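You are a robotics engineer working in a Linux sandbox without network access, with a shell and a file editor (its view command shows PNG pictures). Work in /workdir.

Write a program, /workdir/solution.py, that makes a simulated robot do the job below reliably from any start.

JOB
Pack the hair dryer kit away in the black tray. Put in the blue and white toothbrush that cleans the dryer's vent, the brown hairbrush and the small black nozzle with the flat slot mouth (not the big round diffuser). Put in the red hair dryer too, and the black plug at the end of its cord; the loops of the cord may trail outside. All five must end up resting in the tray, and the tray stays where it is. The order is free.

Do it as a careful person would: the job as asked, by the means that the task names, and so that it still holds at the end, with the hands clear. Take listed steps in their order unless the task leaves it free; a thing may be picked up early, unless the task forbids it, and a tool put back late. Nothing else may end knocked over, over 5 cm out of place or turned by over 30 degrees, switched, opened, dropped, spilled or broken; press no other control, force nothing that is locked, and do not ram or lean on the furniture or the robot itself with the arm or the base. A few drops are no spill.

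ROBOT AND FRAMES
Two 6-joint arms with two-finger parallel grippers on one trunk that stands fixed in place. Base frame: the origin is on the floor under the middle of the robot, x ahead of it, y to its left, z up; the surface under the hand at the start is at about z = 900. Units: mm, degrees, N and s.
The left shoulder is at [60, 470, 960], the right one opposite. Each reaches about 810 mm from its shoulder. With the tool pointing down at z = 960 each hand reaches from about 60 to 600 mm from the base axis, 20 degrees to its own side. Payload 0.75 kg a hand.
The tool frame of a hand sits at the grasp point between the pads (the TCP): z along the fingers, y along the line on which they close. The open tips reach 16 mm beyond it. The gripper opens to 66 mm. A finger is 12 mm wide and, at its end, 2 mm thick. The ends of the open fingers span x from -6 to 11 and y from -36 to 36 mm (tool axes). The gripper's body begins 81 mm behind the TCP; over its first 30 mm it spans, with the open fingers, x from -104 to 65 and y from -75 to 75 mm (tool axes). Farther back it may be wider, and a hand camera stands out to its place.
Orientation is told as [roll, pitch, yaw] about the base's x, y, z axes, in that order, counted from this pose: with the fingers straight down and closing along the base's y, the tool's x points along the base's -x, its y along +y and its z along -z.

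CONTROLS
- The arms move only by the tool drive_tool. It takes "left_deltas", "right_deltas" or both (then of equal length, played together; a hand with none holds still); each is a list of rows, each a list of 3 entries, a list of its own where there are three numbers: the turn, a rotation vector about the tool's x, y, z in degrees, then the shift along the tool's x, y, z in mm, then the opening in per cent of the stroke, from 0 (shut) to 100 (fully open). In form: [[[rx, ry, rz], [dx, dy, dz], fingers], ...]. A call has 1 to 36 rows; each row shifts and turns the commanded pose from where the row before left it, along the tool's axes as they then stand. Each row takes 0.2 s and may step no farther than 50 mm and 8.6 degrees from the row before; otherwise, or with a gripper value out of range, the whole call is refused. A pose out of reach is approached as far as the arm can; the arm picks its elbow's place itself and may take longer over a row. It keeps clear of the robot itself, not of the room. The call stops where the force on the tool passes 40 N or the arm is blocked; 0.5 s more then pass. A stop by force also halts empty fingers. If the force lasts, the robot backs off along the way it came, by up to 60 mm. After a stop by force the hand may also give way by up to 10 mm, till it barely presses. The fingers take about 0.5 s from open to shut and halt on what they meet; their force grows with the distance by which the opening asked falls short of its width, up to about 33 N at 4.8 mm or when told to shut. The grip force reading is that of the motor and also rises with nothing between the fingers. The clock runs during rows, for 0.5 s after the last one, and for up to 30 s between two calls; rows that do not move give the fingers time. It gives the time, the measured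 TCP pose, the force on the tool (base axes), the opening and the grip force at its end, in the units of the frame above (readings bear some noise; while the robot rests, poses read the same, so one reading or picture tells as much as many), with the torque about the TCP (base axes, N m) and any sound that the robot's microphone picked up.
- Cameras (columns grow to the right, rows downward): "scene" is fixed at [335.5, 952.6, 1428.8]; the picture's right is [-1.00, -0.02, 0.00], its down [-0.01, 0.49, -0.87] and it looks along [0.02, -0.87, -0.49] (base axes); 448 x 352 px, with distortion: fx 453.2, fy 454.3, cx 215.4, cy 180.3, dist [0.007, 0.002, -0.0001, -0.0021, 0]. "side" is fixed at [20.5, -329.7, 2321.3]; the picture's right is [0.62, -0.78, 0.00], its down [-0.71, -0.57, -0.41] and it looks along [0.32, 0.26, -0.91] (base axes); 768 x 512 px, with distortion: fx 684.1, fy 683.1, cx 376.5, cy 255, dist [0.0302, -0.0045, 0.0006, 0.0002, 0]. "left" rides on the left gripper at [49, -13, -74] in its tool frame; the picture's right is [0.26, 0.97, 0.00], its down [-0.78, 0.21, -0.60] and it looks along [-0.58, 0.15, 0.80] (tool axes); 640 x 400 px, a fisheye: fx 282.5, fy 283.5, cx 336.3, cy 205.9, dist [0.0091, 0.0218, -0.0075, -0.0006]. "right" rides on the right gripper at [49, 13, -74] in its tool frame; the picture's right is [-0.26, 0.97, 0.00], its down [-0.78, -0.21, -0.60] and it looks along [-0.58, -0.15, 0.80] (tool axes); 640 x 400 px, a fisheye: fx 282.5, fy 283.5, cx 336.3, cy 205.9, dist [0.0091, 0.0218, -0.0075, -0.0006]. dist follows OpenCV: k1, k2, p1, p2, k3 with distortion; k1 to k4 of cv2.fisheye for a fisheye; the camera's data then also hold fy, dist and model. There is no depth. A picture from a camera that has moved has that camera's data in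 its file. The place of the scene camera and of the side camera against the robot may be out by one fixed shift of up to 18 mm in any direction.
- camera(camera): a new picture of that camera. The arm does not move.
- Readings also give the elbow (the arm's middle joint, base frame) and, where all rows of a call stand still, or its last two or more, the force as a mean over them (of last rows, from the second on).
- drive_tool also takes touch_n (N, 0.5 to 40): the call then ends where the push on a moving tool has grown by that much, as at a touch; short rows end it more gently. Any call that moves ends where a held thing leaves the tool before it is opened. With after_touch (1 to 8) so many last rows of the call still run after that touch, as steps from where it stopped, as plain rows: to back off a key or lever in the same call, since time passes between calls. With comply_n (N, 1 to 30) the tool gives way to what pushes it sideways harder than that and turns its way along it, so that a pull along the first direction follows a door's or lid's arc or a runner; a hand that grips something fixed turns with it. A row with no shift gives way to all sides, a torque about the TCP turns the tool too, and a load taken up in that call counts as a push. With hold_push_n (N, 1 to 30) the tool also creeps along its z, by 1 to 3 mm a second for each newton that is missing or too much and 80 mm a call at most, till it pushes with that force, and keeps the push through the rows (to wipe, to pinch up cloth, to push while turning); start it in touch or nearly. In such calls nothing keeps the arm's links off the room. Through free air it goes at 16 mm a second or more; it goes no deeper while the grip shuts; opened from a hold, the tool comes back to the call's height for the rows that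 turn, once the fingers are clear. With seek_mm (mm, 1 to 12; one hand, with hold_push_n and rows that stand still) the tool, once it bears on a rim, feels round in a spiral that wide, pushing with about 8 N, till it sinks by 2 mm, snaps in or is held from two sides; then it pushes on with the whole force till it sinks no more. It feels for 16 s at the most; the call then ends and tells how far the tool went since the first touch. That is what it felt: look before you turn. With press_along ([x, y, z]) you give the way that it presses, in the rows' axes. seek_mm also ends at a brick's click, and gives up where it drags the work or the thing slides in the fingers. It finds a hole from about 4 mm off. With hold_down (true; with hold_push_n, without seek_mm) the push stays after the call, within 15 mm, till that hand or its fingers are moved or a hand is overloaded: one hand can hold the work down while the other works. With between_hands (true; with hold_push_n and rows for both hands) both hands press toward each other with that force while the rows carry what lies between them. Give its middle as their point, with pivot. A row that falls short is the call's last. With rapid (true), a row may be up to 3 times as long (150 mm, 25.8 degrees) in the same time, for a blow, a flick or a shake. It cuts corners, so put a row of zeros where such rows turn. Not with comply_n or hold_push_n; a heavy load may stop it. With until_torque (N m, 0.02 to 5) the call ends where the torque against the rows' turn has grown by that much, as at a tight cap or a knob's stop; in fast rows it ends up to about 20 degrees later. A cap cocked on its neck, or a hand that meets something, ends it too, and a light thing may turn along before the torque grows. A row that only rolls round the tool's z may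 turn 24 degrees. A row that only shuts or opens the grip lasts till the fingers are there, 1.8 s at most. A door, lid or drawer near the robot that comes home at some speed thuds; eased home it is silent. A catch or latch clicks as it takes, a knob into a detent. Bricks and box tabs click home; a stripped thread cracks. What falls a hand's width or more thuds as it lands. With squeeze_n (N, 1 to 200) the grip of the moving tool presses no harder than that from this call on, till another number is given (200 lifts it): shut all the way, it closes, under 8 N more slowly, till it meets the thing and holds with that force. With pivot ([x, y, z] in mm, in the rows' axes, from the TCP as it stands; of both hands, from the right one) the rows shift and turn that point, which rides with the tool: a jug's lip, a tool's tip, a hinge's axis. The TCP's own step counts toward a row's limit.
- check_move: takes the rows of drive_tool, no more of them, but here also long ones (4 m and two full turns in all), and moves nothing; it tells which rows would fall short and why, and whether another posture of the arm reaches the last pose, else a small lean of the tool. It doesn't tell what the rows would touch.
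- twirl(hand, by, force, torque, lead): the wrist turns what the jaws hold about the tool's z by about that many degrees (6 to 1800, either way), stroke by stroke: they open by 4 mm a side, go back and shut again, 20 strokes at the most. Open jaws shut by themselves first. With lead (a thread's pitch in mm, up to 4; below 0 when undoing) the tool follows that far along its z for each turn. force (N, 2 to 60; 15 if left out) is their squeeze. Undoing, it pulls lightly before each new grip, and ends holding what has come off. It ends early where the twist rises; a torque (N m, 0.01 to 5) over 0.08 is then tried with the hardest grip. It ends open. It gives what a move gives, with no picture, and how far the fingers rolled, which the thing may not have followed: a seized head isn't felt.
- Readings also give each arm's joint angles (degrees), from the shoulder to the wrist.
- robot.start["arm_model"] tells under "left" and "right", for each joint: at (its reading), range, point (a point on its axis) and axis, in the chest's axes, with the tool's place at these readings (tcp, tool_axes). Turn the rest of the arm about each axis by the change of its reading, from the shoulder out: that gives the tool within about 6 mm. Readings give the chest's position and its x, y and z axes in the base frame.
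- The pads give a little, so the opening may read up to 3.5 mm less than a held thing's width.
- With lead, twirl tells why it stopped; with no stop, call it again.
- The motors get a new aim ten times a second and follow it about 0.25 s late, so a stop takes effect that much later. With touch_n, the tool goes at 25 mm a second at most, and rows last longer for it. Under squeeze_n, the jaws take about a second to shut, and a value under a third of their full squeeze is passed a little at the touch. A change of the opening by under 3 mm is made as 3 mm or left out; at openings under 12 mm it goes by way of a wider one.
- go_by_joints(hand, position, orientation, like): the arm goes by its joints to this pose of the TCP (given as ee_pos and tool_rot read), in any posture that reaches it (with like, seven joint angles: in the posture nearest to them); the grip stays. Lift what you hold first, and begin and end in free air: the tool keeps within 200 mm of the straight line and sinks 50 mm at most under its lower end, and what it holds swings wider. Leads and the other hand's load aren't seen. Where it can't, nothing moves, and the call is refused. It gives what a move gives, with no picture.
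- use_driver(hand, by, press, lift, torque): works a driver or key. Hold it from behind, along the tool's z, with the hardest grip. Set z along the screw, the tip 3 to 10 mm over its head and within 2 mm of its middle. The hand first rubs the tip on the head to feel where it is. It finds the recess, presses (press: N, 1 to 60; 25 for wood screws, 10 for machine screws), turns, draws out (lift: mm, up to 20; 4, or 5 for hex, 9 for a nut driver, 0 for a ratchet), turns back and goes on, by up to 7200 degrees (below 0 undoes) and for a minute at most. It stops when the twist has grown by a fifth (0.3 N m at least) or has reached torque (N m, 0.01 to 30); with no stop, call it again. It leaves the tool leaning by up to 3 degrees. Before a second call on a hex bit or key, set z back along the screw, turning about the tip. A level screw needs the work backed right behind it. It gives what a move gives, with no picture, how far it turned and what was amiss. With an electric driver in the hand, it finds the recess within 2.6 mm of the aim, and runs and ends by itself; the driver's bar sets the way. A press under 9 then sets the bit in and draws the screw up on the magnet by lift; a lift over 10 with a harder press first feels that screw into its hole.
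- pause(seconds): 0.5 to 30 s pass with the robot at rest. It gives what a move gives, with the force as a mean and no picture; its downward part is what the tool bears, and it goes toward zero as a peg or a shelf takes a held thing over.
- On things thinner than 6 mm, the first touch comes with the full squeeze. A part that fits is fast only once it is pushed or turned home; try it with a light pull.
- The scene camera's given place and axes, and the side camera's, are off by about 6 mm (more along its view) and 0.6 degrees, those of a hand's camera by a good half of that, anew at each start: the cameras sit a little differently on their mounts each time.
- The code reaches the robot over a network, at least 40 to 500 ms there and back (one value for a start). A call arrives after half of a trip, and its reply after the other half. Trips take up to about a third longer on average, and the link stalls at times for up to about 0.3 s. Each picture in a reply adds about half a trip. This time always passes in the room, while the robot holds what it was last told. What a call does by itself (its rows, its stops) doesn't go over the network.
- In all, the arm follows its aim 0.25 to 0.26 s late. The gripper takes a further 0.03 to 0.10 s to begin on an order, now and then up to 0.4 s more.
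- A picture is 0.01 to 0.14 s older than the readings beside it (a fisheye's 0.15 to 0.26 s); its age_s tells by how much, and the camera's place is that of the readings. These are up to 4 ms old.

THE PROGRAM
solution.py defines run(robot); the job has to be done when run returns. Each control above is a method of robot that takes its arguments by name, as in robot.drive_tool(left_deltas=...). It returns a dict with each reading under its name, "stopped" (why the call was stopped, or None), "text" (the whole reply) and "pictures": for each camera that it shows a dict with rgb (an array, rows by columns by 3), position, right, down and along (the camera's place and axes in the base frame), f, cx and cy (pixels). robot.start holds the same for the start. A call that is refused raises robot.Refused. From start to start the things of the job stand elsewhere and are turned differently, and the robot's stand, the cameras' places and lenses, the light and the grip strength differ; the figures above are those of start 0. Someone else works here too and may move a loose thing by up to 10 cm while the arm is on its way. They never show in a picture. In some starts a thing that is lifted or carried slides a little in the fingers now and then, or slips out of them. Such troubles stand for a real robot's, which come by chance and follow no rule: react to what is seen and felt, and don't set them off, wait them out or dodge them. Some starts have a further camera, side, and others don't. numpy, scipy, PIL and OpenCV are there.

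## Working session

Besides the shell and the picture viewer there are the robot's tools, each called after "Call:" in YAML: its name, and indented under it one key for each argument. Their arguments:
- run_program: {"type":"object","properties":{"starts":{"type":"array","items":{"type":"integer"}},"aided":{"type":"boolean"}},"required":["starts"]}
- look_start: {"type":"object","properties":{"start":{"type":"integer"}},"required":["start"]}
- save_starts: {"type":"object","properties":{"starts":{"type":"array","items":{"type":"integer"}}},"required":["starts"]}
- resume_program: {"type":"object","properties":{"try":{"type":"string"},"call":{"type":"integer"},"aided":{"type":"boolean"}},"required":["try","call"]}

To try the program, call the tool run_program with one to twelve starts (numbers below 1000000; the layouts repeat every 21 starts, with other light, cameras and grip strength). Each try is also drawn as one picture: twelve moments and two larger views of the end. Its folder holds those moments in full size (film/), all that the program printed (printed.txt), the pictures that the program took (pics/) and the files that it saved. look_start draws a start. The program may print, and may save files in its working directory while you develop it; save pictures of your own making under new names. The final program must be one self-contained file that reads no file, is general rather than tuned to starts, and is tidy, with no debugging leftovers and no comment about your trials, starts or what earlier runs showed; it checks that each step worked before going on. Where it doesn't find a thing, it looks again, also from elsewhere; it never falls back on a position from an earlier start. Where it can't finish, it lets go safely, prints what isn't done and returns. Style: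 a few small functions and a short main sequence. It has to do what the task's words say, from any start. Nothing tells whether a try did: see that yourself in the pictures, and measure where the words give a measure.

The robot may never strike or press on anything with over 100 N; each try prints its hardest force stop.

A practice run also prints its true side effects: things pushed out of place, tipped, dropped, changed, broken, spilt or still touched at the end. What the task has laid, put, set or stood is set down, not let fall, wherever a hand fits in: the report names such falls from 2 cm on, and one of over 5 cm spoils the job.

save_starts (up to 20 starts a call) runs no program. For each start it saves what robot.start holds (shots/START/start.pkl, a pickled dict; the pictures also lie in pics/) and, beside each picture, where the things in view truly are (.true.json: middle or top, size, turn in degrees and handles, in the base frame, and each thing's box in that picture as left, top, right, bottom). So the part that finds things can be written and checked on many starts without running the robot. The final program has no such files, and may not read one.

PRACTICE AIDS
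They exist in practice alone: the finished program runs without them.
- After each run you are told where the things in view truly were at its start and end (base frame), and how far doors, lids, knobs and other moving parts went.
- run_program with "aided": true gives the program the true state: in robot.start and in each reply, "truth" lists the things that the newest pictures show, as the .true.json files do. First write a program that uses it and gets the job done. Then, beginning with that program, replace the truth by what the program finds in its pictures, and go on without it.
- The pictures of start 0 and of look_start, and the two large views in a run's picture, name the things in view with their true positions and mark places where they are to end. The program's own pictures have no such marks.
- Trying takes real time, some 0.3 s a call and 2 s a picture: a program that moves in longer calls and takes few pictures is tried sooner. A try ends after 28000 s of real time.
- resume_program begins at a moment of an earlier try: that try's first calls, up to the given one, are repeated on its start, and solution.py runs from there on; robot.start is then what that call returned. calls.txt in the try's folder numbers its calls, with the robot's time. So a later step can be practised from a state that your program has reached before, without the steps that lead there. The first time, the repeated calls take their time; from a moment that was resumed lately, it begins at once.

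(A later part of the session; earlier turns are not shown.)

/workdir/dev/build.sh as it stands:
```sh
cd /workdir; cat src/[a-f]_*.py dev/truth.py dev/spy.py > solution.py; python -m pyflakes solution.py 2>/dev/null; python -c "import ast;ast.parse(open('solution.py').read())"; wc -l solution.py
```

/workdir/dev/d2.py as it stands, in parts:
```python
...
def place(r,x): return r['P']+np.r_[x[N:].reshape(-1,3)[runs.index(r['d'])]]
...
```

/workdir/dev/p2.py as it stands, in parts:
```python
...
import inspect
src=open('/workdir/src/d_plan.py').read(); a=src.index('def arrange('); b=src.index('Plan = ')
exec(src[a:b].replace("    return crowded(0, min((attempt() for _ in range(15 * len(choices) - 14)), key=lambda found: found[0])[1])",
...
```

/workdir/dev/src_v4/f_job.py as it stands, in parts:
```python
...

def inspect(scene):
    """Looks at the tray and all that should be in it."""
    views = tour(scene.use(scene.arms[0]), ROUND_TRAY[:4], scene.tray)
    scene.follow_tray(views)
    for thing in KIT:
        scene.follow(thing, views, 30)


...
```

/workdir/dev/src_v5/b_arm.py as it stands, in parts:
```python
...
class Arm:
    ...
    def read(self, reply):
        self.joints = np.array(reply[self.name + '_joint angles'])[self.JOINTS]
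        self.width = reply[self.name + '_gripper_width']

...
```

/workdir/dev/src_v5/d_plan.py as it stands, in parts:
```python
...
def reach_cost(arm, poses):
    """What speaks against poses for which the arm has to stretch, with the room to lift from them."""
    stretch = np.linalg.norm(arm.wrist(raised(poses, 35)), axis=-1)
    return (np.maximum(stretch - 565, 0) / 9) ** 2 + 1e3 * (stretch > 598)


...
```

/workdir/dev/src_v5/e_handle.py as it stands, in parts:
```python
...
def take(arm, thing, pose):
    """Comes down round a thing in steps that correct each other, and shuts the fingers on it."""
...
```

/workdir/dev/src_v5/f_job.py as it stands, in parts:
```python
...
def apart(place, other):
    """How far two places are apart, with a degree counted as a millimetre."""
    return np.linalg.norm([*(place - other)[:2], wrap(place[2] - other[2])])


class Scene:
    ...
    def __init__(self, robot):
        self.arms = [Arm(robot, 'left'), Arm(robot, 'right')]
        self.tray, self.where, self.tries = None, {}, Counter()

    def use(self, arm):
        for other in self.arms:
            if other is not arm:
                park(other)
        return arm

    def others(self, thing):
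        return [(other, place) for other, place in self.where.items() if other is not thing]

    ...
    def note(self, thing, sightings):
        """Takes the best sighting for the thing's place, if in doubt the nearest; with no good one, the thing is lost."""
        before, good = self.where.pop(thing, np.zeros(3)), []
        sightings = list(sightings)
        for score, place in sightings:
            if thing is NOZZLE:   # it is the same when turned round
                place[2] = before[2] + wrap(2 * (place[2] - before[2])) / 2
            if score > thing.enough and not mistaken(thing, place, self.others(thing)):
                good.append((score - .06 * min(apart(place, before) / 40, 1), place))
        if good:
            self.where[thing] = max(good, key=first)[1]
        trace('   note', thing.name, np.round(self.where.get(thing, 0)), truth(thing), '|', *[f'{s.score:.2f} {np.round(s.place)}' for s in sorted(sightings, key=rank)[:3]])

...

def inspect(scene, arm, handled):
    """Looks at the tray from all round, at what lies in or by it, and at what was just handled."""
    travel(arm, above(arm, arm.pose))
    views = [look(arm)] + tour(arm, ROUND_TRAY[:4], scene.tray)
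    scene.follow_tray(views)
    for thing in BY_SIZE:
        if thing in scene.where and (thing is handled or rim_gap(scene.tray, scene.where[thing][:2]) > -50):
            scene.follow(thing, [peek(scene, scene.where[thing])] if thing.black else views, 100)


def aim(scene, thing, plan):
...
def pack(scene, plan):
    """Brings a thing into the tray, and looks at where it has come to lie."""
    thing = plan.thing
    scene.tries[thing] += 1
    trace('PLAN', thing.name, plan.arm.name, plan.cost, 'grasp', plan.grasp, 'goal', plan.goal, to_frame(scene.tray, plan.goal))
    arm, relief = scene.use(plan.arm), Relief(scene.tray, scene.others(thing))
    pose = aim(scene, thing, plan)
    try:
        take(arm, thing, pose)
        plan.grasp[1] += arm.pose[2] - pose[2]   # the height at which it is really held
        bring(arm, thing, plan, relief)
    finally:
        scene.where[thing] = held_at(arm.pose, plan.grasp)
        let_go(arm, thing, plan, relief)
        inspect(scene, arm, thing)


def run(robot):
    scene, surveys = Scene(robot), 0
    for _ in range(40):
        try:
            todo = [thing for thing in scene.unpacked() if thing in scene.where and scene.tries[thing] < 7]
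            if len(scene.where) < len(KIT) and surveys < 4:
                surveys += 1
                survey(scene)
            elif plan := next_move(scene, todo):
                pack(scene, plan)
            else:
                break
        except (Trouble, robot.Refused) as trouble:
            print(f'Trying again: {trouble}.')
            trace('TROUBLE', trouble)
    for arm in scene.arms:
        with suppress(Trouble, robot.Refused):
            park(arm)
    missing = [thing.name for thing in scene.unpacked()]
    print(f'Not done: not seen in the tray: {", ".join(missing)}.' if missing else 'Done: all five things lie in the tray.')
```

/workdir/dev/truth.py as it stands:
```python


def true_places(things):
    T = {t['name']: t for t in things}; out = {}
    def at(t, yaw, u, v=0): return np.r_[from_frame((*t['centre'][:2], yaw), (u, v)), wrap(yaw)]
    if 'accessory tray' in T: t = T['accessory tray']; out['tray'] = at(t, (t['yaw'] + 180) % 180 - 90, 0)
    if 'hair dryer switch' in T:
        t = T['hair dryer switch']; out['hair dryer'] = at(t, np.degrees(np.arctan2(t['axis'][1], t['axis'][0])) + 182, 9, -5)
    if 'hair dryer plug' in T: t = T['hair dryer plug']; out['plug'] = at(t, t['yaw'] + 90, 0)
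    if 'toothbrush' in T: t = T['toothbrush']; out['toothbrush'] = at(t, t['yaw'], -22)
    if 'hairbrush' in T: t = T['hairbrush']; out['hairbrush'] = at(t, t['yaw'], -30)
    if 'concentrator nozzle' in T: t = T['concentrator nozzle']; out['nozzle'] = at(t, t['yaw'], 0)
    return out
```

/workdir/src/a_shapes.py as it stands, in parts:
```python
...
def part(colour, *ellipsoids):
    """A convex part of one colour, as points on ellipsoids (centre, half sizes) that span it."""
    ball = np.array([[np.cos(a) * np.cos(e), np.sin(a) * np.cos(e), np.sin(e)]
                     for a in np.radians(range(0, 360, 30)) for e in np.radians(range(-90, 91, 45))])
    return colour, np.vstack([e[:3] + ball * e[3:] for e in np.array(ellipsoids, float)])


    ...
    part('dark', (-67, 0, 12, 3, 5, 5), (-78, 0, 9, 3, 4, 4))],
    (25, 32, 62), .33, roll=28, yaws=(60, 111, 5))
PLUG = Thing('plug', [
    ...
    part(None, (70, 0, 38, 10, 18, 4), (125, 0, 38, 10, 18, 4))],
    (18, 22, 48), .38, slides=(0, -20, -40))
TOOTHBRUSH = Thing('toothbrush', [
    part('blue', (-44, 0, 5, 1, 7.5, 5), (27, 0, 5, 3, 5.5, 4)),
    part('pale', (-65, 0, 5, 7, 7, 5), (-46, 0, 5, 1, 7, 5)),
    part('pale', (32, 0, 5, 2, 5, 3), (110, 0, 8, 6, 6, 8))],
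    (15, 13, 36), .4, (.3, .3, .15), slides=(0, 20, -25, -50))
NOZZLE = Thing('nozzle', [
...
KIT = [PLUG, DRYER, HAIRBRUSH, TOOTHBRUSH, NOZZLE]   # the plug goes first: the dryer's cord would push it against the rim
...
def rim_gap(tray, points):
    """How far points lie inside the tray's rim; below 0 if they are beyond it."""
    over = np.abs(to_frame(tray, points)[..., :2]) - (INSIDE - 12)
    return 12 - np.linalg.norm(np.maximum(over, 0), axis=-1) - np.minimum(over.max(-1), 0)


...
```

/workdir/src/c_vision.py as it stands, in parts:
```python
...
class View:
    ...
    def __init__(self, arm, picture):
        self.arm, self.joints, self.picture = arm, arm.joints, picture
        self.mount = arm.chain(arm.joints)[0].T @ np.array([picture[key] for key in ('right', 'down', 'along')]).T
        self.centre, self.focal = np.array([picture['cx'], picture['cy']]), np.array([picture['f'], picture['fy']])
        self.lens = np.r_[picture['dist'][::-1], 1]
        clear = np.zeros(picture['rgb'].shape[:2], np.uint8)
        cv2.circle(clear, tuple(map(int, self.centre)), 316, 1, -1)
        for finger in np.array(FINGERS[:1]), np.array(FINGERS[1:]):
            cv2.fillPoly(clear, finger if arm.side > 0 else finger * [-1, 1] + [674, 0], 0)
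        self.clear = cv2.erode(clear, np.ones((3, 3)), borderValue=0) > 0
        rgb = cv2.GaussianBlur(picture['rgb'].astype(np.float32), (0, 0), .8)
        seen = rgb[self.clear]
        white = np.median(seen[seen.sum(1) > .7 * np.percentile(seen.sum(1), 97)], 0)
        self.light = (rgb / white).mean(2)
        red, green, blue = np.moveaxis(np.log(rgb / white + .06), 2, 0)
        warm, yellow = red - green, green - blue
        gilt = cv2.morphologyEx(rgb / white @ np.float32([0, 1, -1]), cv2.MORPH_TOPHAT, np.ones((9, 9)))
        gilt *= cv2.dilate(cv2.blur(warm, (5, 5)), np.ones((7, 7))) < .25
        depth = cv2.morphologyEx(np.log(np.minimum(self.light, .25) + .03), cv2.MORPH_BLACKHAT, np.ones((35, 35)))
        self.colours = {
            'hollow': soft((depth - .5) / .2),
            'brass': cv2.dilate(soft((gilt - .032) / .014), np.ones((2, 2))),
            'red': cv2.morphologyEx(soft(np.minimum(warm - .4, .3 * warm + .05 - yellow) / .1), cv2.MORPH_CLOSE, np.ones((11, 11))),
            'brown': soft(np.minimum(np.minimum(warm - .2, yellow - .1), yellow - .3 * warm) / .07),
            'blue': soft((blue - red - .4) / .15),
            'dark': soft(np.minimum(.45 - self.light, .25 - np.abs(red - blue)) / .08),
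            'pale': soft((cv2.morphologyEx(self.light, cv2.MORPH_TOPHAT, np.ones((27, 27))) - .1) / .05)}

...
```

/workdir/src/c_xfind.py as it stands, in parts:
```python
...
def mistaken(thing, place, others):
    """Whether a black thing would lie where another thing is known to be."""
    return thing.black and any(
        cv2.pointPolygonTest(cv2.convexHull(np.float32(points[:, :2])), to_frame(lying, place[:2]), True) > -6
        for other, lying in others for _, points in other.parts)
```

```bash
cd /workdir; python - <<'E'
def sub(f,a,b):
    s=open(f).read(); assert a in s,(f,a); open(f,'w').write(s.replace(a,b))
sub('src/c_vision.py',"np.ones((27, 27))) - .1) / .05)}","np.ones((19, 19))) - .07) / .04)}")
sub('src/a_shapes.py',"""    part('pale', (-65, 0, 5, 7, 7, 5), (-46, 0, 5, 1, 7, 5)),
    part('pale', (32, 0, 5, 2, 5, 3), (110, 0, 8, 6, 6, 8))],
    (15, 13, 36), .4, (.3, .3, .15), slides""","""    part(None, (-65, 0, 5, 7, 7, 5), (-46, 0, 5, 1, 7, 5)),
    part(None, (32, 0, 5, 2, 5, 3), (110, 0, 8, 6, 6, 8)),
    part('pale', (58, 0, 5, 1, 4.5, 3), (86, 0, 5, 1, 5, 3))],
    (15, 13, 36), .48, (.25, .3, .2), slides""")
sub('src/a_shapes.py',"(25, 32, 62), .33,","(25, 32, 62), .32,")
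sub('src/a_shapes.py',"(18, 22, 48), .38,","(18, 22, 48), .34,")
sub('src/f_job.py',"""        self.tray, self.where, self.tries = None, {}, Counter()
""","""        self.tray, self.where, self.tries = None, {}, Counter()
        self.handled, self.unchecked = set(), None   # the things touched so far, and the move that is still to be looked at
""")
sub('src/f_job.py',"""            if score > thing.enough and not mistaken(thing, place, self.others(thing)):
                good.append((score - .06 * min(apart(place, before) / 40, 1), place))
""","""            score += .08 * max(1 - apart(place, before) / 40, 0)
            score -= .2 * (thing not in self.handled and rim_gap(self.tray, place[:2]) > 0)
            if score > thing.enough and not mistaken(thing, place, self.others(thing)):
                good.append((score, place))
""")
sub('src/f_job.py','''def inspect(scene, arm, handled):
    """Looks at the tray from all round, at what lies in or by it, and at what was just handled."""
''','''def inspect(scene):
    """Looks at the tray from all round, at what lies in or by it, and at what was just handled."""
    arm, handled = scene.use(scene.unchecked.arm), scene.unchecked.thing
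''')
sub('src/f_job.py',"""if thing.black else views, 100)
""","""if thing.black else views, 100)
    scene.unchecked = None
""")
sub('src/f_job.py','''    """Brings a thing into the tray, and looks at where it has come to lie."""''','''    """Brings a thing into the tray."""''')
sub('src/f_job.py',"""    try:
        take(arm, thing, pose)""","""    scene.handled.add(thing)
    scene.unchecked = plan
    try:
        take(arm, thing, pose)""")
sub('src/f_job.py',"""        inspect(scene, arm, thing)
""","")
sub('src/f_job.py',"""    for _ in range(40):""","""    for _ in range(70):""")
sub('src/f_job.py',"""            if len(scene.where) < len(KIT) and surveys < 4:""","""            if scene.unchecked:
                inspect(scene)
            elif len(scene.where) < len(KIT) and surveys < 6:""")
sub('src/d_plan.py',"(np.maximum(stretch - 565, 0) / 9) ** 2 + 1e3 * (stretch > 598)","(np.maximum(stretch - 562, 0) / 7) ** 2 + 1e3 * (stretch > 595)")
E
cd dev; cat p1.py; export OMP_NUM_THREADS=1; time python p1.py
```

```text
from lib import *
from multiprocessing import Pool
def one(s):
    d,P=shot(s); sc=Scene(Fake(d)); tray=sc.tray=P['tray']; txt=f'{s} tray {tray}\n'; hands=[]
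    where=sc.where={t:P[t.name] for t in KIT}; todo=list(KIT)
    while todo:
        t0=time.time()
        p=next_move(sc,todo)
        if not p: txt+='NO WAY\n'; break
        t=p.thing; others=sc.others(t)
        rel=Relief(tray,others); room=rel.room(from_frame(p.goal,footprint(t))).min()
        pick,put=hand_at(where[t],p.grasp,rest_height(tray,where[t])),hand_at(p.goal,p.grasp,FLOOR)
        cs=route(p.arm,t,p.grasp,pick,put,rel)[1]; h=cs[0][2]-pick[2]
        txt+=f'   {t.name[:6]:6s} {p.arm.name[0]} c{p.cost:4.0f} {to_frame(tray,p.goal).round(0)} room {room:.0f} g {p.grasp[[0,2,3,4]]} str {np.linalg.norm(p.arm.wrist(raised(pick,35))):.0f} {np.linalg.norm(p.arm.wrist(raised(put,35))):.0f} h{h:.0f}{'v'*(len(cs)-2)} t{time.time()-t0:.0f}\n'.replace('. ',' ').replace('.]',']')
        where[t]=p.goal if t is not PLUG else np.r_[from_frame(tray,(to_frame(tray,p.goal)[0]-10,-113)),178]; hands.append(put)
        if rim_gap(tray,from_frame(p.goal,footprint(t))).min()>-10: todo.remove(t)
        if len(hands)>8: break
    h=Relief(tray,where.items()).heights; c=((tray[:2]-Relief.CORNER)/2).astype(int)
    im=cv2.applyColorMap(np.uint8((h-895)*3),cv2.COLORMAP_TURBO)
    for q in hands:
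        for u in (hand_points(q,30)[[0,1,16,17],:2]-Relief.CORNER)/2: cv2.circle(im,tuple(map(int,u)),1,(255,255,255),-1)
    return txt,im[c[1]-80:c[1]+80,c[0]-105:c[0]+105][::-1]
if __name__=='__main__':
    ss=list(map(int,sys.argv[1:])) or range(21)
    R=Pool(2).map(one,ss); print(''.join(r[0] for r in R)); cv2.imwrite('/workdir/v/a.png',sheet([r[1] for r in R],5,315,list(ss)))
0 tray [470. 130.   0.]
   plug   l c  16 [-110  -80  170] room 30 g [  0 180  20  -8] str 574 486 h37 t6
   hair d r c  20 [-30 -90  65] room 0 g [ 0  0 30  8] str 567 572 h36 t4
   hair d l c   5 [  0 -30  70] room 20 g [  0   0  -5 -12] str 565 545 h32 t2
   hairbr l c   8 [-80 -30 110] room 12 g [0 0 0 0] str 319 533 h36v t1
   toothb l c   3 [ 70  90 180] room 20 g [ 0  0 -5  4] str 539 554 h36v t1
   nozzle l c  27 [-130  -50  120] room 20 g [  0 180   0   4] str 406 519 h62 t2
1 tray [470.  80.   0.]
   plug   r c   7 [-120  -70  170] room 20 g [  0 180  15   4] str 488 564 h38 t5
   hair d r c  21 [-20 -30  65] room 22 g [ 0  0 30  0] str 571 580 h36 t4
   hairbr l c  16 [ 20  90 350] room 10 g [ 0  0 -5 -8] str 461 565 h36v t1
   toothb l c   8 [-140    0   80] room 12 g [0 0 0 0] str 540 512 h39 t1
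   nozzle l c   2 [-90 -30 210] room 20 g [  0 180   5   0] str 392 562 h36v t1
2 tray [470.  30.   0.]
   plug   r c  10 [-120  -80  160] room 20 g [  0 180   5   0] str 482 542 h38 t6
   hair d r c  18 [ 40 -30  80] room 16 g [ 0  0 40  0] str 541 570 h36 t4
   toothb l c   3 [ 0 90  0] room 22 g [-25 180   0   0] str 536 555 h37 t4
   nozzle l c   4 [-130  -40  330] room 16 g [ 0  0 10  0] str 387 561 h36 t3
   hairbr l c   2 [-90  30 300] room 18 g [0 0 0 0] str 455 556 h36v t0
3 tray [470.  30.   0.]
   plug   r c  10 [-120  -80  160] room 20 g [  0 180   5   0] str 482 542 h38 t6
   hair d r c  13 [ 30 -30  75] room 18 g [ 0  0 35 -4] str 558 564 h36 t4
   toothb l c   5 [ 0 90  0] room 21 g [-25   0   5   0] str 552 543 h37 t3
   nozzle l c   4 [-120  -50  270] room 22 g [ 0  0 15  0] str 430 560 h36 t3
   hairbr l c   5 [-80  30 290] room 13 g [0 0 0 0] str 356 562 h36v t0
4 tray [567.  79.   1.]
   plug   r c  26 [-120  -60  191] room 20 g [  0 180  30   4] str 482 568 h38 t5
   hair d r c  28 [-40 -80  61] room 0 g [ 0  0 40 12] str 573 573 h36 t4
   hair d r c  40 [-30 -40  61] room 16 g [  0   0  40 -24] str 544 579 h32 t2
   hairbr l c  19 [ 30  80 341] room 8 g [-20   0  20   0] str 527 565 h36 t1
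   toothb l c   3 [-140   30  281] room 18 g [0 0 5 0] str 556 538 h38v t1
   nozzle l c   2 [-90  70  91] room 23 g [  0 180   5   4] str 461 542 h36 t0
5 tray [520.  80.   0.]
   plug   r c  15 [-120  -80  180] room 20 g [  0 180  20   4] str 504 563 h38 t5
   hair d r c  25 [-30 -40  60] room 16 g [ 0  0 40 16] str 563 573 h36 t4
   hairbr l c  13 [  0  90 350] room 10 g [ 0  0  5 -4] str 468 564 h36 t1
   toothb l c  14 [-140    0  100] room 12 g [ 0  0  5 -4] str 563 549 h38 t1
   nozzle l c   7 [-100   50  300] room 20 g [ 0  0 -5  4] str 418 546 h38 t0
6 tray [520. 130.   0.]
   plug   r c  17 [-120  -70  190] room 20 g [  0 180  35   4] str 512 572 h38 t6
   hair d r c  31 [-40 -80  60] room 0 g [ 0  0 40 20] str 572 576 h36 t4
   hair d l c  10 [-20 -30  60] room 26 g [  0   0   0 -20] str 563 544 h32 t2
   hairbr l c  21 [-20  90   0] room 4 g [-40   0   5  -4] str 484 491 h36 t1
   toothb l c   8 [-140   40  260] room 12 g [0 0 0 0] str 553 480 h38v t1
   nozzle l c   1 [-90 -20   0] room 20 g [0 0 0 0] str 388 553 h38 t1
7 tray [470.  30.   0.]
   plug   r c   5 [-120  -70  160] room 20 g [0 0 0 0] str 492 553 h38 t6
   hair d r c  14 [ 30 -30  75] room 18 g [ 0  0 35 -4] str 559 564 h36 t4
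   hairbr l c   5 [-70 -20 120] room 16 g [  0 180  15   0] str 510 555 h36v t1
   toothb l c   4 [ 0 90  0] room 20 g [-25   0   5   0] str 528 543 h37 t1
   nozzle l c   9 [-120  -50  330] room 24 g [  0 180 -15   0] str 329 559 h45v t1
8 tray [520. 130.   0.]
   plug   r c  17 [-120  -70  190] room 20 g [  0 180  35   4] str 511 572 h38 t6
   hair d r c  31 [-40 -80  60] room 0 g [ 0  0 40 20] str 572 575 h36 t4
   hair d l c  13 [-30 -40  60] room 16 g [  0   0   0 -20] str 563 543 h32 t2
   hairbr l c  13 [ 20  90 350] room 10 g [0 0 5 4] str 560 565 h36 t1
   toothb l c   4 [-130  -10  100] room 22 g [  0 180   0   0] str 548 519 h39v t1
   nozzle l c   4 [-90  60 180] room 14 g [  0 180   0   0] str 389 505 h36 t0
9 tray [520.  80.   0.]
   plug   r c  11 [-120  -80  180] room 20 g [  0 180  20   4] str 504 563 h38 t5
   hair d r c  25 [-30 -40  60] room 16 g [ 0  0 40 16] str 564 573 h36 t4
   hairbr l c  13 [-10  90 350] room 10 g [ 0  0  5 -4] str 512 556 h36 t1
   toothb l c  14 [-130   40  260] room 16 g [  0 180  35  -4] str 563 573 h38v t1
   nozzle l c   7 [-100  -40  120] room 15 g [   0 -155   10    0] str 412 563 h38 t0
10 tray [520.  80.   0.]
   plug   r c  14 [-100  -80  190] room 26 g [  0 180  20   4] str 504 565 h38 t6
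   hair d r c  22 [-20 -70  65] room 0 g [ 0  0 40 16] str 564 569 h36 t4
   hair d l c  20 [-10 -30  65] room 22 g [  0   0  -5 -28] str 575 554 h32 t2
   toothb l c  13 [-140   40  260] room 12 g [  0 180  25   0] str 571 559 h37v t2
   nozzle l c   1 [-90 -30 330] room 24 g [ 0  0 10  0] str 532 562 h36v t2
   hairbr l c  23 [ 20  90 350] room 10 g [-20   0  10  -4] str 330 547 h36 t0
11 tray [447. 137.   1.]
   plug   r c  14 [-120  -80  181] room 20 g [  0 180  25   4] str 531 572 h38 t5
   hair d r c  27 [-30 -40  61] room 16 g [ 0  0 40 24] str 562 571 h36 t3
   hairbr l c  31 [140  30 271] room 4 g [ 0  0 30  4] str 286 578 h36v t2
   toothb l c   1 [-80  80   1] room 21 g [ 0  0 10  0] str 566 419 h37v t1
   nozzle l c   0 [-110  -20    1] room 26 g [0 0 0 0] str 452 492 h36v t1
12 tray [520. 130.   0.]
   plug   r c  17 [-120  -70  190] room 20 g [  0 180  35   4] str 512 572 h38 t6
   hair d r c  31 [-40 -80  60] room 0 g [ 0  0 40 20] str 572 576 h36 t4
   hair d l c  10 [-20 -30  60] room 26 g [  0   0   0 -20] str 563 544 h32 t2
   hairbr l c  25 [ 20  90 350] room 10 g [-20   0   0  -4] str 500 555 h36 t1
   toothb l c   0 [-130  -10  100] room 22 g [  0 180   0   0] str 553 519 h39 t1
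   nozzle l c   5 [-90  50 300] room 18 g [  0 180  -5   4] str 416 501 h36 t1
13 tray [520.  80.   0.]
   plug   r c  13 [-110  -80  180] room 30 g [  0 180  20   4] str 504 568 h38 t5
   hair d r c  26 [-30 -40  60] room 16 g [ 0  0 40 16] str 564 574 h36 t4
   hairbr l c  13 [  0  90 350] room 10 g [ 0  0  5 -4] str 528 564 h36 t1
   toothb l c   4 [-130   40  260] room 16 g [  0 180   5   0] str 560 529 h39 t1
   nozzle l c   7 [-100  -40  300] room 15 g [ 0 25 10  0] str 382 563 h37 t0
14 tray [470.  30.   0.]
   plug   r c   5 [-120  -70  160] room 20 g [0 0 0 0] str 493 553 h38 t6
   hair d r c  13 [ 30 -30  75] room 18 g [ 0  0 35 -4] str 559 564 h36 t4
   hairbr l c   3 [-110   20  300] room 16 g [0 0 0 0] str 471 553 h36v t1
   toothb l c   8 [ 20  90 350] room 18 g [-25   0   5   0] str 491 553 h37 t1
   nozzle l c   2 [-60  50 300] room 23 g [ 0  0  0 -4] str 392 564 h36 t0
15 tray [520. 130.   0.]
   plug   r c  17 [-120  -70  190] room 20 g [  0 180  35   4] str 511 572 h38 t5
   hair d r c  31 [-40 -80  60] room 0 g [ 0  0 40 20] str 572 575 h36 t4
   hair d l c  10 [-20 -30  60] room 26 g [  0   0   0 -20] str 563 544 h32 t2
   hairbr l c  25 [ 20  90 350] room 10 g [-20   0   0  -4] str 451 555 h36 t1
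   toothb l c   4 [-130  -10  100] room 22 g [ 0  0 15 -4] str 569 552 h38v t1
   nozzle l c   4 [-90  50 120] room 18 g [ 0  0 -5  4] str 361 501 h36 t0
16 tray [470.  30.   0.]
   plug   r c  14 [-110  -90  170] room 22 g [0 0 0 0] str 492 543 h38 t6
   hair d r c  14 [ 30 -30  75] room 18 g [ 0  0 35 -4] str 558 564 h36 t4
   hairbr l c   5 [-80  30 290] room 14 g [0 0 0 0] str 484 562 h36v t1
   toothb l c   8 [10 90  0] room 20 g [-50 180  10   0] str 560 568 h37 t1
   nozzle l c   4 [-130  -40  120] room 20 g [   0 -155   10    0] str 399 559 h38 t1
17 tray [520.  80.   0.]
   plug   r c  15 [-100  -80  190] room 26 g [  0 180  20   4] str 504 565 h38 t5
   hair d r c  22 [-20 -70  65] room 0 g [ 0  0 40 16] str 564 569 h36 t4
   hair d l c  14 [ 10 -20  75] room 28 g [  0   0  -5 -28] str 575 565 h32 t2
   toothb l c  18 [ 80 100 180] room 18 g [  0 180  25  -4] str 563 563 h36 t3
   nozzle l c   6 [-130  -50  330] room 16 g [ 0  0 10  0] str 403 554 h36 t2
   hairbr l c  10 [-70 -30 110] room 14 g [  0   0 -15   0] str 544 559 h36v t0
18 tray [470. 130.   0.]
   plug   l c  12 [-120  -70  160] room 20 g [  0 180  20  -8] str 571 469 h37 t6
   hair d r c  22 [-40 -40  60] room 16 g [ 0  0 40  8] str 560 567 h36 t4
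   hairbr l c   7 [ 10  80 350] room 20 g [  0   0 -10  -4] str 380 557 h36 t1
   toothb l c   9 [-140   40  260] room 12 g [  0 180  20   0] str 558 485 h39v t1
   nozzle l c   6 [-110  -40  120] room 15 g [   0 -155    5    0] str 282 507 h36 t0
19 tray [470.  30.   0.]
   plug   r c   5 [-120  -70  160] room 20 g [0 0 0 0] str 493 553 h38 t6
   hair d r c  17 [ 40 -30  80] room 16 g [ 0  0 40  0] str 541 570 h36 t4
   hairbr l c   6 [-70 -30 120] room 18 g [  0 180  15   0] str 429 563 h36v t1
   toothb l c   3 [ 0 90  0] room 22 g [-25   0   0   0] str 565 555 h37v t1
   nozzle l c  13 [-130  -50   30] room 16 g [  0 -25  15  -4] str 422 566 h45 t1
20 tray [448. 129.  -1.]
   plug   r c  12 [-120  -80  189] room 20 g [  0 180  20   4] str 516 567 h38 t6
   hair d r c  22 [-10 -40  59] room 16 g [ 0  0 40  8] str 559 570 h36 t4
   hairbr l c  12 [ 10  90 349] room 10 g [0 0 5 0] str 417 497 h36 t1
   toothb l c   0 [-130  -10   99] room 22 g [  0 180   0   0] str 558 475 h39v t1
   nozzle l c   2 [-80 -10 239] room 19 g [  0 180   0   0] str 329 506 h36 t0

real	2m36.727s
user	4m20.025s
sys	0m17.397s
```

```bash
cd /workdir; bash dev/build.sh; python -c "import ast;ast.parse(open('solution.py').read())"
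```

```text
1024 solution.py
```

Call:
run_program:
  starts: [126,127,131,132,133,139,140,141,142,143,144,145]
  aided: true

```text
start 126: the program ran to its end; ended at 666 s after 336 calls; force stops 0; side effects: none; picture: runs/015_start126/film.png
truly, at the start (base frame, mm): toothbrush middle [550.0, 330.0, 908.0], turned -18.0 degrees; accessory tray middle [470.0, 130.0, 910.0], turned -90.0 degrees; hairbrush middle [342.0, 440.0, 920.0], turned -12.0 degrees; concentrator nozzle middle [373.0, 330.0, 928.0], turned -122.0 degrees; hair dryer plug middle [376.0, -40.0, 909.0], turned 92.0 degrees; hair dryer middle [600.0, -336.0, 921.0], turned 130.0 degrees; hair dryer cord middle [441.0, -216.0, 905.0]
truly, at the end (base frame, mm): toothbrush middle [350.0, 153.0, 912.0], turned 71.0 degrees; accessory tray middle [470.0, 130.0, 910.0], turned -90.0 degrees; hairbrush middle [526.0, 213.0, 924.0], turned -9.0 degrees; concentrator nozzle middle [389.0, 108.0, 932.0], turned 1.0 degrees; hair dryer plug middle [341.0, 33.0, 913.0], turned 93.0 degrees; hair dryer middle [484.0, 90.0, 930.0], turned -110.0 degrees; outlet switch middle [646.0, 695.0, 1017.0], turned to -12.0 degrees (shut -12.0, open 12.0); hair dryer cord middle [403.0, -158.0, 910.0]
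truly, parts that move: hair dryer switch slides from 0 (shut) to 22 (open) mm: 0 at the start, 0 to 0 on the way, 0 at the end; outlet switch turns from -12 (shut) to 12 (open) degrees: -12 at the start, -12 to -12 on the way, -12 at the end; right grey cupboard door turns from 0 (shut) to 108 (open) degrees: 0 at the start, 0 to 0 on the way, 0 at the end; fan wheel turns from 0 (shut) to 360 (open) degrees: 1 at the start, 1 to 1.9 on the way, 1.9 at the end; middle yellow cupboard door turns from 0 (shut) to 108 (open) degrees: 0 at the start, 0 to 0 on the way, 0 at the end
Done: all five things lie in the tray.

start 127: the program ran to its end; ended at 628 s after 301 calls; force stops 0; side effects: none; picture: runs/015_start127/film.png
truly, at the start (base frame, mm): toothbrush middle [546.0, 265.0, 908.0], turned -16.0 degrees; accessory tray middle [470.0, 80.0, 910.0], turned -90.0 degrees; hairbrush middle [469.0, 493.0, 920.0], turned -36.0 degrees; concentrator nozzle middle [364.0, 280.0, 928.0], turned 154.0 degrees; hair dryer plug middle [376.0, -90.0, 909.0], turned 92.0 degrees; hair dryer middle [600.0, -386.0, 921.0], turned 130.0 degrees; hair dryer cord middle [441.0, -266.0, 905.0]
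truly, at the end (base frame, mm): toothbrush middle [386.0, 100.0, 912.0], turned 101.0 degrees; accessory tray middle [470.0, 79.0, 910.0], turned -90.0 degrees; hairbrush middle [514.0, 159.0, 924.0], turned -11.0 degrees; concentrator nozzle middle [337.0, 58.0, 932.0], turned 53.0 degrees; hair dryer plug middle [343.0, -6.0, 912.0], turned 94.0 degrees; hair dryer middle [491.0, 27.0, 930.0], turned -112.0 degrees; outlet switch middle [646.0, 645.0, 1017.0], turned to -12.0 degrees (shut -12.0, open 12.0); hair dryer cord middle [397.0, -202.0, 909.0]
truly, parts that move: hair dryer switch slides from 0 (shut) to 22 (open) mm: 0 at the start, 0 to 0 on the way, 0 at the end; outlet switch turns from -12 (shut) to 12 (open) degrees: -12 at the start, -12 to -12 on the way, -12 at the end; fan wheel turns from 0 (shut) to 360 (open) degrees: -1.3 at the start, -1.8 to -1.3 on the way, -1.8 at the end
Trying again: the nozzle is not where it was.
Done: all five things lie in the tray.

start 131: the program ran to its end; ended at 1074 s after 482 calls; force stops 0; side effects: none; picture: runs/015_start131/film.png
truly, at the start (base frame, mm): toothbrush middle [598.0, 285.0, 908.0], turned 19.0 degrees; accessory tray middle [520.0, 80.0, 910.0], turned -90.0 degrees; hairbrush middle [450.0, 491.0, 920.0], turned 152.0 degrees; concentrator nozzle middle [393.0, 263.0, 928.0], turned -174.0 degrees; hair dryer plug middle [426.0, -90.0, 909.0], turned 92.0 degrees; hair dryer middle [650.0, -386.0, 921.0], turned 130.0 degrees; hair dryer cord middle [491.0, -266.0, 905.0]; comb middle [450.0, 1000.0, 902.0], turned -90.0 degrees
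truly, at the end (base frame, mm): toothbrush middle [374.0, 83.0, 912.0], turned -101.0 degrees; accessory tray middle [520.0, 80.0, 910.0], turned -90.0 degrees; hairbrush middle [552.0, 152.0, 924.0], turned -10.0 degrees; concentrator nozzle middle [431.0, 35.0, 932.0], turned -60.0 degrees; hair dryer plug middle [394.0, -20.0, 913.0], turned 100.0 degrees; hair dryer middle [527.0, 28.0, 930.0], turned -113.0 degrees; hair dryer cord middle [446.0, -207.0, 910.0]; outlet switch middle [696.0, 645.0, 1017.0], turned to -12.0 degrees (shut -12.0, open 12.0)
truly, parts that move: outlet switch turns from -12 (shut) to 12 (open) degrees: -12 at the start, -12 to -12 on the way, -12 at the end; hair dryer switch slides from 0 (shut) to 22 (open) mm: 0 at the start, 0 to 0 on the way, 0 at the end; fan wheel turns from 0 (shut) to 360 (open) degrees: -2.1 at the start, -2.1 to -0.3 on the way, -0.3 at the end
Trying again: the nozzle is not where it was.
Done: all five things lie in the tray.

start 132: the program did not end by itself; ended at 128 s after 63 calls; force stops 0; side effects: none; picture: runs/015_start132/film.png
truly, at the start (base frame, mm): toothbrush middle [585.0, 340.0, 908.0], turned -16.0 degrees; accessory tray middle [520.0, 130.0, 910.0], turned -90.0 degrees; hairbrush middle [432.0, 483.0, 920.0], turned 150.0 degrees; concentrator nozzle middle [372.0, 344.0, 928.0], turned 4.0 degrees; hair dryer plug middle [426.0, -40.0, 909.0], turned 92.0 degrees; hair dryer middle [650.0, -336.0, 921.0], turned 130.0 degrees; hair dryer cord middle [491.0, -216.0, 905.0]
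truly, at the end (base frame, mm): toothbrush middle [585.0, 340.0, 908.0], turned -16.0 degrees; accessory tray middle [520.0, 130.0, 910.0], turned -90.0 degrees; hairbrush middle [432.0, 483.0, 920.0], turned 150.0 degrees; concentrator nozzle middle [372.0, 344.0, 928.0], turned 4.0 degrees; hair dryer plug middle [426.0, -40.0, 909.0], turned 92.0 degrees; hair dryer middle [650.0, -336.0, 921.0], turned 130.0 degrees; hair dryer cord middle [491.0, -216.0, 905.0]
truly, parts that move: outlet switch turns from -12 (shut) to 12 (open) degrees: -12 at the start, -12 to -12 on the way, -12 at the end; hair dryer switch slides from 0 (shut) to 22 (open) mm: 0 at the start, 0 to 0 on the way, 0 at the end

start 133: the program ran to its end; ended at 668 s after 340 calls; force stops 0; side effects: none; picture: runs/015_start133/film.png
truly, at the start (base frame, mm): toothbrush middle [558.0, 246.0, 908.0], turned 8.0 degrees; accessory tray middle [470.0, 30.0, 910.0], turned -90.0 degrees; hairbrush middle [543.0, 379.0, 920.0], turned -156.0 degrees; concentrator nozzle middle [293.0, 341.0, 928.0], turned -118.0 degrees; hair dryer plug middle [376.0, -140.0, 909.0], turned 92.0 degrees; hair dryer middle [600.0, -436.0, 921.0], turned 130.0 degrees; hair dryer cord middle [441.0, -316.0, 905.0]; comb middle [400.0, 950.0, 902.0], turned -90.0 degrees; outlet switch middle [646.0, 595.0, 1017.0], turned to -12.0 degrees (shut -12.0, open 12.0)
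truly, at the end (base frame, mm): toothbrush middle [525.0, 116.0, 912.0], turned -1.0 degrees; accessory tray middle [470.0, 30.0, 910.0], turned -90.0 degrees; hairbrush middle [392.0, 33.0, 929.0], turned 99.0 degrees; concentrator nozzle middle [344.0, -7.0, 932.0], turned 149.0 degrees; hair dryer plug middle [342.0, -83.0, 912.0], turned 95.0 degrees; hair dryer middle [511.0, -15.0, 930.0], turned -104.0 degrees; hair dryer cord middle [414.0, -272.0, 909.0]; outlet switch middle [646.0, 595.0, 1017.0], turned to -12.0 degrees (shut -12.0, open 12.0)
truly, parts that move: outlet switch turns from -12 (shut) to 12 (open) degrees: -12 at the start, -12 to -12 on the way, -12 at the end; hair dryer switch slides from 0 (shut) to 22 (open) mm: 0 at the start, 0 to 0 on the way, 0 at the end; right grey cupboard door turns from 0 (shut) to 108 (open) degrees: 0 at the start, 0 to 0 on the way, 0 at the end; fan wheel turns from 0 (shut) to 360 (open) degrees: -0.8 at the start, -0.8 to -0.8 on the way, -0.8 at the end
Trying again: the hairbrush is not where it was.
Trying again: the left arm stopped: stopped in row 1 (left hand): the held thing left the tool; the commanded pose is now the measured one.
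Done: all five things lie in the tray.

start 139: the program ran to its end; ended at 948 s after 407 calls; force stops 0; side effects: none; picture: runs/015_start139/film.png
truly, at the start (base frame, mm): toothbrush middle [543.0, 272.0, 908.0], turned 162.0 degrees; accessory tray middle [520.0, 80.0, 910.0], turned -90.0 degrees; hairbrush middle [569.0, 448.0, 920.0], turned -51.0 degrees; concentrator nozzle middle [406.0, 372.0, 928.0], turned -71.0 degrees; hair dryer plug middle [426.0, -90.0, 909.0], turned 92.0 degrees; hair dryer middle [650.0, -386.0, 921.0], turned 130.0 degrees; hair dryer cord middle [491.0, -266.0, 905.0]
truly, at the end (base frame, mm): toothbrush middle [430.0, 83.0, 912.0], turned -70.0 degrees; accessory tray middle [520.0, 80.0, 910.0], turned -90.0 degrees; hairbrush middle [570.0, 160.0, 924.0], turned 0.0 degrees; concentrator nozzle middle [391.0, 50.0, 932.0], turned -28.0 degrees; hair dryer plug middle [400.0, -26.0, 912.0], turned 104.0 degrees; hair dryer middle [556.0, 25.0, 930.0], turned -114.0 degrees; hair dryer cord middle [456.0, -205.0, 909.0]; outlet switch middle [696.0, 645.0, 1017.0], turned to -12.0 degrees (shut -12.0, open 12.0)
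truly, parts that move: hair dryer switch slides from 0 (shut) to 22 (open) mm: 0 at the start, 0 to 0 on the way, 0 at the end; outlet switch turns from -12 (shut) to 12 (open) degrees: -12 at the start, -12 to -12 on the way, -12 at the end; fan wheel turns from 0 (shut) to 360 (open) degrees: -1.3 at the start, -1.3 to 0 on the way, 0 at the end
Trying again: the hairbrush is not where it was.
Done: all five things lie in the tray.

start 140: the program ran to its end; ended at 592 s after 306 calls; force stops 0; side effects: none; picture: runs/015_start140/film.png
truly, at the start (base frame, mm): toothbrush middle [516.0, 233.0, 908.0], turned -11.0 degrees; accessory tray middle [470.0, 30.0, 910.0], turned -90.0 degrees; hairbrush middle [474.0, 451.0, 920.0], turned -122.0 degrees; concentrator nozzle middle [292.0, 235.0, 928.0], turned -85.0 degrees; hair dryer plug middle [376.0, -140.0, 909.0], turned 92.0 degrees; hair dryer middle [600.0, -436.0, 921.0], turned 130.0 degrees; hair dryer cord middle [441.0, -316.0, 905.0]; comb middle [400.0, 950.0, 902.0], turned -90.0 degrees; outlet switch middle [646.0, 595.0, 1017.0], turned to -12.0 degrees (shut -12.0, open 12.0)
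truly, at the end (base frame, mm): toothbrush middle [525.0, 118.0, 912.0], turned 1.0 degrees; accessory tray middle [470.0, 30.0, 910.0], turned -90.0 degrees; hairbrush middle [378.0, 20.0, 924.0], turned -59.0 degrees; concentrator nozzle middle [387.0, 101.0, 932.0], turned 66.0 degrees; hair dryer plug middle [341.0, -84.0, 915.0], turned 92.0 degrees; hair dryer middle [538.0, 1.0, 932.0], turned -95.0 degrees; hair dryer cord middle [433.0, -272.0, 910.0]; outlet switch middle [646.0, 595.0, 1017.0], turned to -12.0 degrees (shut -12.0, open 12.0)
truly, parts that move: outlet switch turns from -12 (shut) to 12 (open) degrees: -12 at the start, -12 to -12 on the way, -12 at the end; hair dryer switch slides from 0 (shut) to 22 (open) mm: 0 at the start, 0 to 0 on the way, 0 at the end; fan wheel turns from 0 (shut) to 360 (open) degrees: 0 at the start, -0.2 to 0.1 on the way, -0.2 at the end
Trying again: the hairbrush is not where it was.
Done: all five things lie in the tray.

start 141: the program ran to its end; ended at 733 s after 390 calls; force stops 0; side effects: none; picture: runs/015_start141/film.png
truly, at the start (base frame, mm): toothbrush middle [648.0, 315.0, 908.0], turned 14.0 degrees; accessory tray middle [520.0, 130.0, 910.0], turned -90.0 degrees; hairbrush middle [517.0, 502.0, 920.0], turned 29.0 degrees; concentrator nozzle middle [344.0, 317.0, 928.0], turned -138.0 degrees; hair dryer plug middle [426.0, -40.0, 909.0], turned 92.0 degrees; hair dryer middle [650.0, -336.0, 921.0], turned 130.0 degrees; hair dryer cord middle [491.0, -216.0, 905.0]
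truly, at the end (base frame, mm): toothbrush middle [376.0, 142.0, 912.0], turned -99.0 degrees; accessory tray middle [520.0, 127.0, 910.0], turned -90.0 degrees; hairbrush middle [556.0, 204.0, 924.0], turned 0.0 degrees; concentrator nozzle middle [431.0, 107.0, 932.0], turned -150.0 degrees; hair dryer plug middle [375.0, 27.0, 912.0], turned 102.0 degrees; hair dryer middle [543.0, 79.0, 930.0], turned -112.0 degrees; outlet switch middle [696.0, 695.0, 1017.0], turned to -12.0 degrees (shut -12.0, open 12.0)
truly, parts that move: outlet switch turns from -12 (shut) to 12 (open) degrees: -12 at the start, -12 to -12 on the way, -12 at the end; hair dryer switch slides from 0 (shut) to 22 (open) mm: 0 at the start, 0 to 0 on the way, 0 at the end; fan wheel turns from 0 (shut) to 360 (open) degrees: 0 at the start, -4 to 0.1 on the way, -3.2 at the end
Done: all five things lie in the tray.

start 142: the program ran to its end; ended at 731 s after 351 calls; force stops 0; side effects: none; picture: runs/015_start142/film.png
truly, at the start (base frame, mm): toothbrush middle [482.0, 215.0, 908.0], turned 173.0 degrees; accessory tray middle [470.0, 30.0, 910.0], turned -90.0 degrees; hairbrush middle [511.0, 382.0, 920.0], turned -68.0 degrees; concentrator nozzle middle [279.0, 234.0, 928.0], turned -109.0 degrees; hair dryer plug middle [376.0, -140.0, 909.0], turned 92.0 degrees; hair dryer middle [600.0, -436.0, 921.0], turned 130.0 degrees; hair dryer cord middle [441.0, -316.0, 905.0]
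truly, at the end (base frame, mm): toothbrush middle [497.0, 121.0, 912.0], turned 1.0 degrees; accessory tray middle [470.0, 30.0, 910.0], turned -90.0 degrees; hairbrush middle [380.0, 30.0, 924.0], turned 109.0 degrees; concentrator nozzle middle [342.0, -9.0, 932.0], turned 120.0 degrees; hair dryer plug middle [339.0, -85.0, 915.0], turned 86.0 degrees; hair dryer middle [527.0, 11.0, 930.0], turned -92.0 degrees; hair dryer cord middle [427.0, -276.0, 910.0]; outlet switch middle [646.0, 595.0, 1017.0], turned to -12.0 degrees (shut -12.0, open 12.0)
truly, parts that move: hair dryer switch slides from 0 (shut) to 22 (open) mm: 0 at the start, 0 to 0 on the way, 0 at the end; outlet switch turns from -12 (shut) to 12 (open) degrees: -12 at the start, -12 to -12 on the way, -12 at the end; fan wheel turns from 0 (shut) to 360 (open) degrees: 0 at the start, -0.2 to 0.3 on the way, 0.3 at the end
Trying again: the left arm stopped: stopped in row 3 (left hand): the held thing left the tool; the commanded pose is now the measured one.
Done: all five things lie in the tray.

start 143: the program ran to its end; ended at 983 s after 473 calls; force stops 0; side effects: none; picture: runs/015_start143/film.png
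truly, at the start (base frame, mm): toothbrush middle [618.0, 285.0, 908.0], turned -155.0 degrees; accessory tray middle [520.0, 80.0, 910.0], turned -90.0 degrees; hairbrush middle [548.0, 437.0, 920.0], turned -5.0 degrees; concentrator nozzle middle [410.0, 303.0, 928.0], turned -7.0 degrees; hair dryer plug middle [426.0, -90.0, 909.0], turned 92.0 degrees; hair dryer middle [650.0, -386.0, 921.0], turned 130.0 degrees; hair dryer cord middle [490.0, -266.0, 905.0]
truly, at the end (base frame, mm): toothbrush middle [572.0, 181.0, 912.0], turned 179.0 degrees; accessory tray middle [520.0, 80.0, 910.0], turned -90.0 degrees; hairbrush middle [459.0, 94.0, 924.0], turned 111.0 degrees; concentrator nozzle middle [403.0, 62.0, 932.0], turned 1.0 degrees; hair dryer plug middle [412.0, -17.0, 913.0], turned 86.0 degrees; hair dryer middle [586.0, 59.0, 931.0], turned -98.0 degrees; hair dryer cord middle [490.0, -210.0, 909.0]; outlet switch middle [696.0, 645.0, 1017.0], turned to -12.0 degrees (shut -12.0, open 12.0)
truly, parts that move: outlet switch turns from -12 (shut) to 12 (open) degrees: -12 at the start, -12 to -12 on the way, -12 at the end; hair dryer switch slides from 0 (shut) to 22 (open) mm: 0 at the start, 0 to 0 on the way, 0 at the end; fan wheel turns from 0 (shut) to 360 (open) degrees: -1.4 at the start, -2.5 to 0.2 on the way, -2.5 at the end
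Trying again: the toothbrush is not in the fingers.
Trying again: the toothbrush is not in the fingers.
Trying again: the toothbrush is not in the fingers.
Trying again: the toothbrush is not in the fingers.
Done: all five things lie in the tray.

start 144: the program ran to its end; ended at 628 s after 335 calls; force stops 0; side effects: none; picture: runs/015_start144/film.png
truly, at the start (base frame, mm): toothbrush middle [614.0, 324.0, 908.0], turned 177.0 degrees; accessory tray middle [470.0, 130.0, 910.0], turned -90.0 degrees; hairbrush middle [396.0, 534.0, 920.0], turned 103.0 degrees; concentrator nozzle middle [277.0, 421.0, 928.0], turned 139.0 degrees; hair dryer plug middle [376.0, -40.0, 909.0], turned 92.0 degrees; hair dryer middle [600.0, -336.0, 921.0], turned 130.0 degrees; hair dryer cord middle [441.0, -216.0, 905.0]; hair dryer switch middle [620.0, -301.0, 942.0], slid to 0.0 (shut 0.0, open 22.0)
truly, at the end (base frame, mm): toothbrush middle [520.0, 227.0, 912.0], turned 180.0 degrees; accessory tray middle [470.0, 130.0, 910.0], turned -90.0 degrees; hairbrush middle [511.0, 182.0, 924.0], turned -10.0 degrees; concentrator nozzle middle [363.0, 117.0, 932.0], turned -30.0 degrees; hair dryer plug middle [343.0, 51.0, 913.0], turned 93.0 degrees; hair dryer middle [474.0, 68.0, 930.0], turned -112.0 degrees; outlet switch middle [646.0, 695.0, 1017.0], turned to -12.0 degrees (shut -12.0, open 12.0); hair dryer cord middle [386.0, -155.0, 910.0]
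truly, parts that move: hair dryer switch slides from 0 (shut) to 22 (open) mm: 0 at the start, 0 to 0 on the way, 0 at the end; outlet switch turns from -12 (shut) to 12 (open) degrees: -12 at the start, -12 to -12 on the way, -12 at the end; fan wheel turns from 0 (shut) to 360 (open) degrees: -1.1 at the start, -1.1 to -0.1 on the way, -0.1 at the end
Done: all five things lie in the tray.

start 145: the program did not end by itself; ended at 208 s after 106 calls; force stops 0; side effects: none; picture: runs/015_start145/film.png
truly, at the start (base frame, mm): toothbrush middle [514.0, 274.0, 908.0], turned -164.0 degrees; accessory tray middle [470.0, 30.0, 910.0], turned -90.0 degrees; hairbrush middle [420.0, 403.0, 920.0], turned 19.0 degrees; concentrator nozzle middle [292.0, 237.0, 928.0], turned -157.0 degrees; hair dryer plug middle [376.0, -140.0, 909.0], turned 92.0 degrees; hair dryer middle [600.0, -436.0, 921.0], turned 130.0 degrees; hair dryer cord middle [441.0, -316.0, 905.0]
truly, at the end (base frame, mm): toothbrush middle [514.0, 274.0, 908.0], turned -164.0 degrees; accessory tray middle [472.0, 33.0, 910.0], turned -90.0 degrees; hairbrush middle [420.0, 403.0, 920.0], turned 19.0 degrees; concentrator nozzle middle [292.0, 237.0, 928.0], turned -157.0 degrees; hair dryer plug middle [343.0, -82.0, 915.0], turned 81.0 degrees; hair dryer middle [600.0, -436.0, 921.0], turned 130.0 degrees; hair dryer cord middle [432.0, -304.0, 908.0]; outlet switch middle [646.0, 595.0, 1017.0], turned to -12.0 degrees (shut -12.0, open 12.0)
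truly, parts that move: hair dryer switch slides from 0 (shut) to 22 (open) mm: 0 at the start, 0 to 0 on the way, 0 at the end; outlet switch turns from -12 (shut) to 12 (open) degrees: -12 at the start, -12 to -12 on the way, -12 at the end
```

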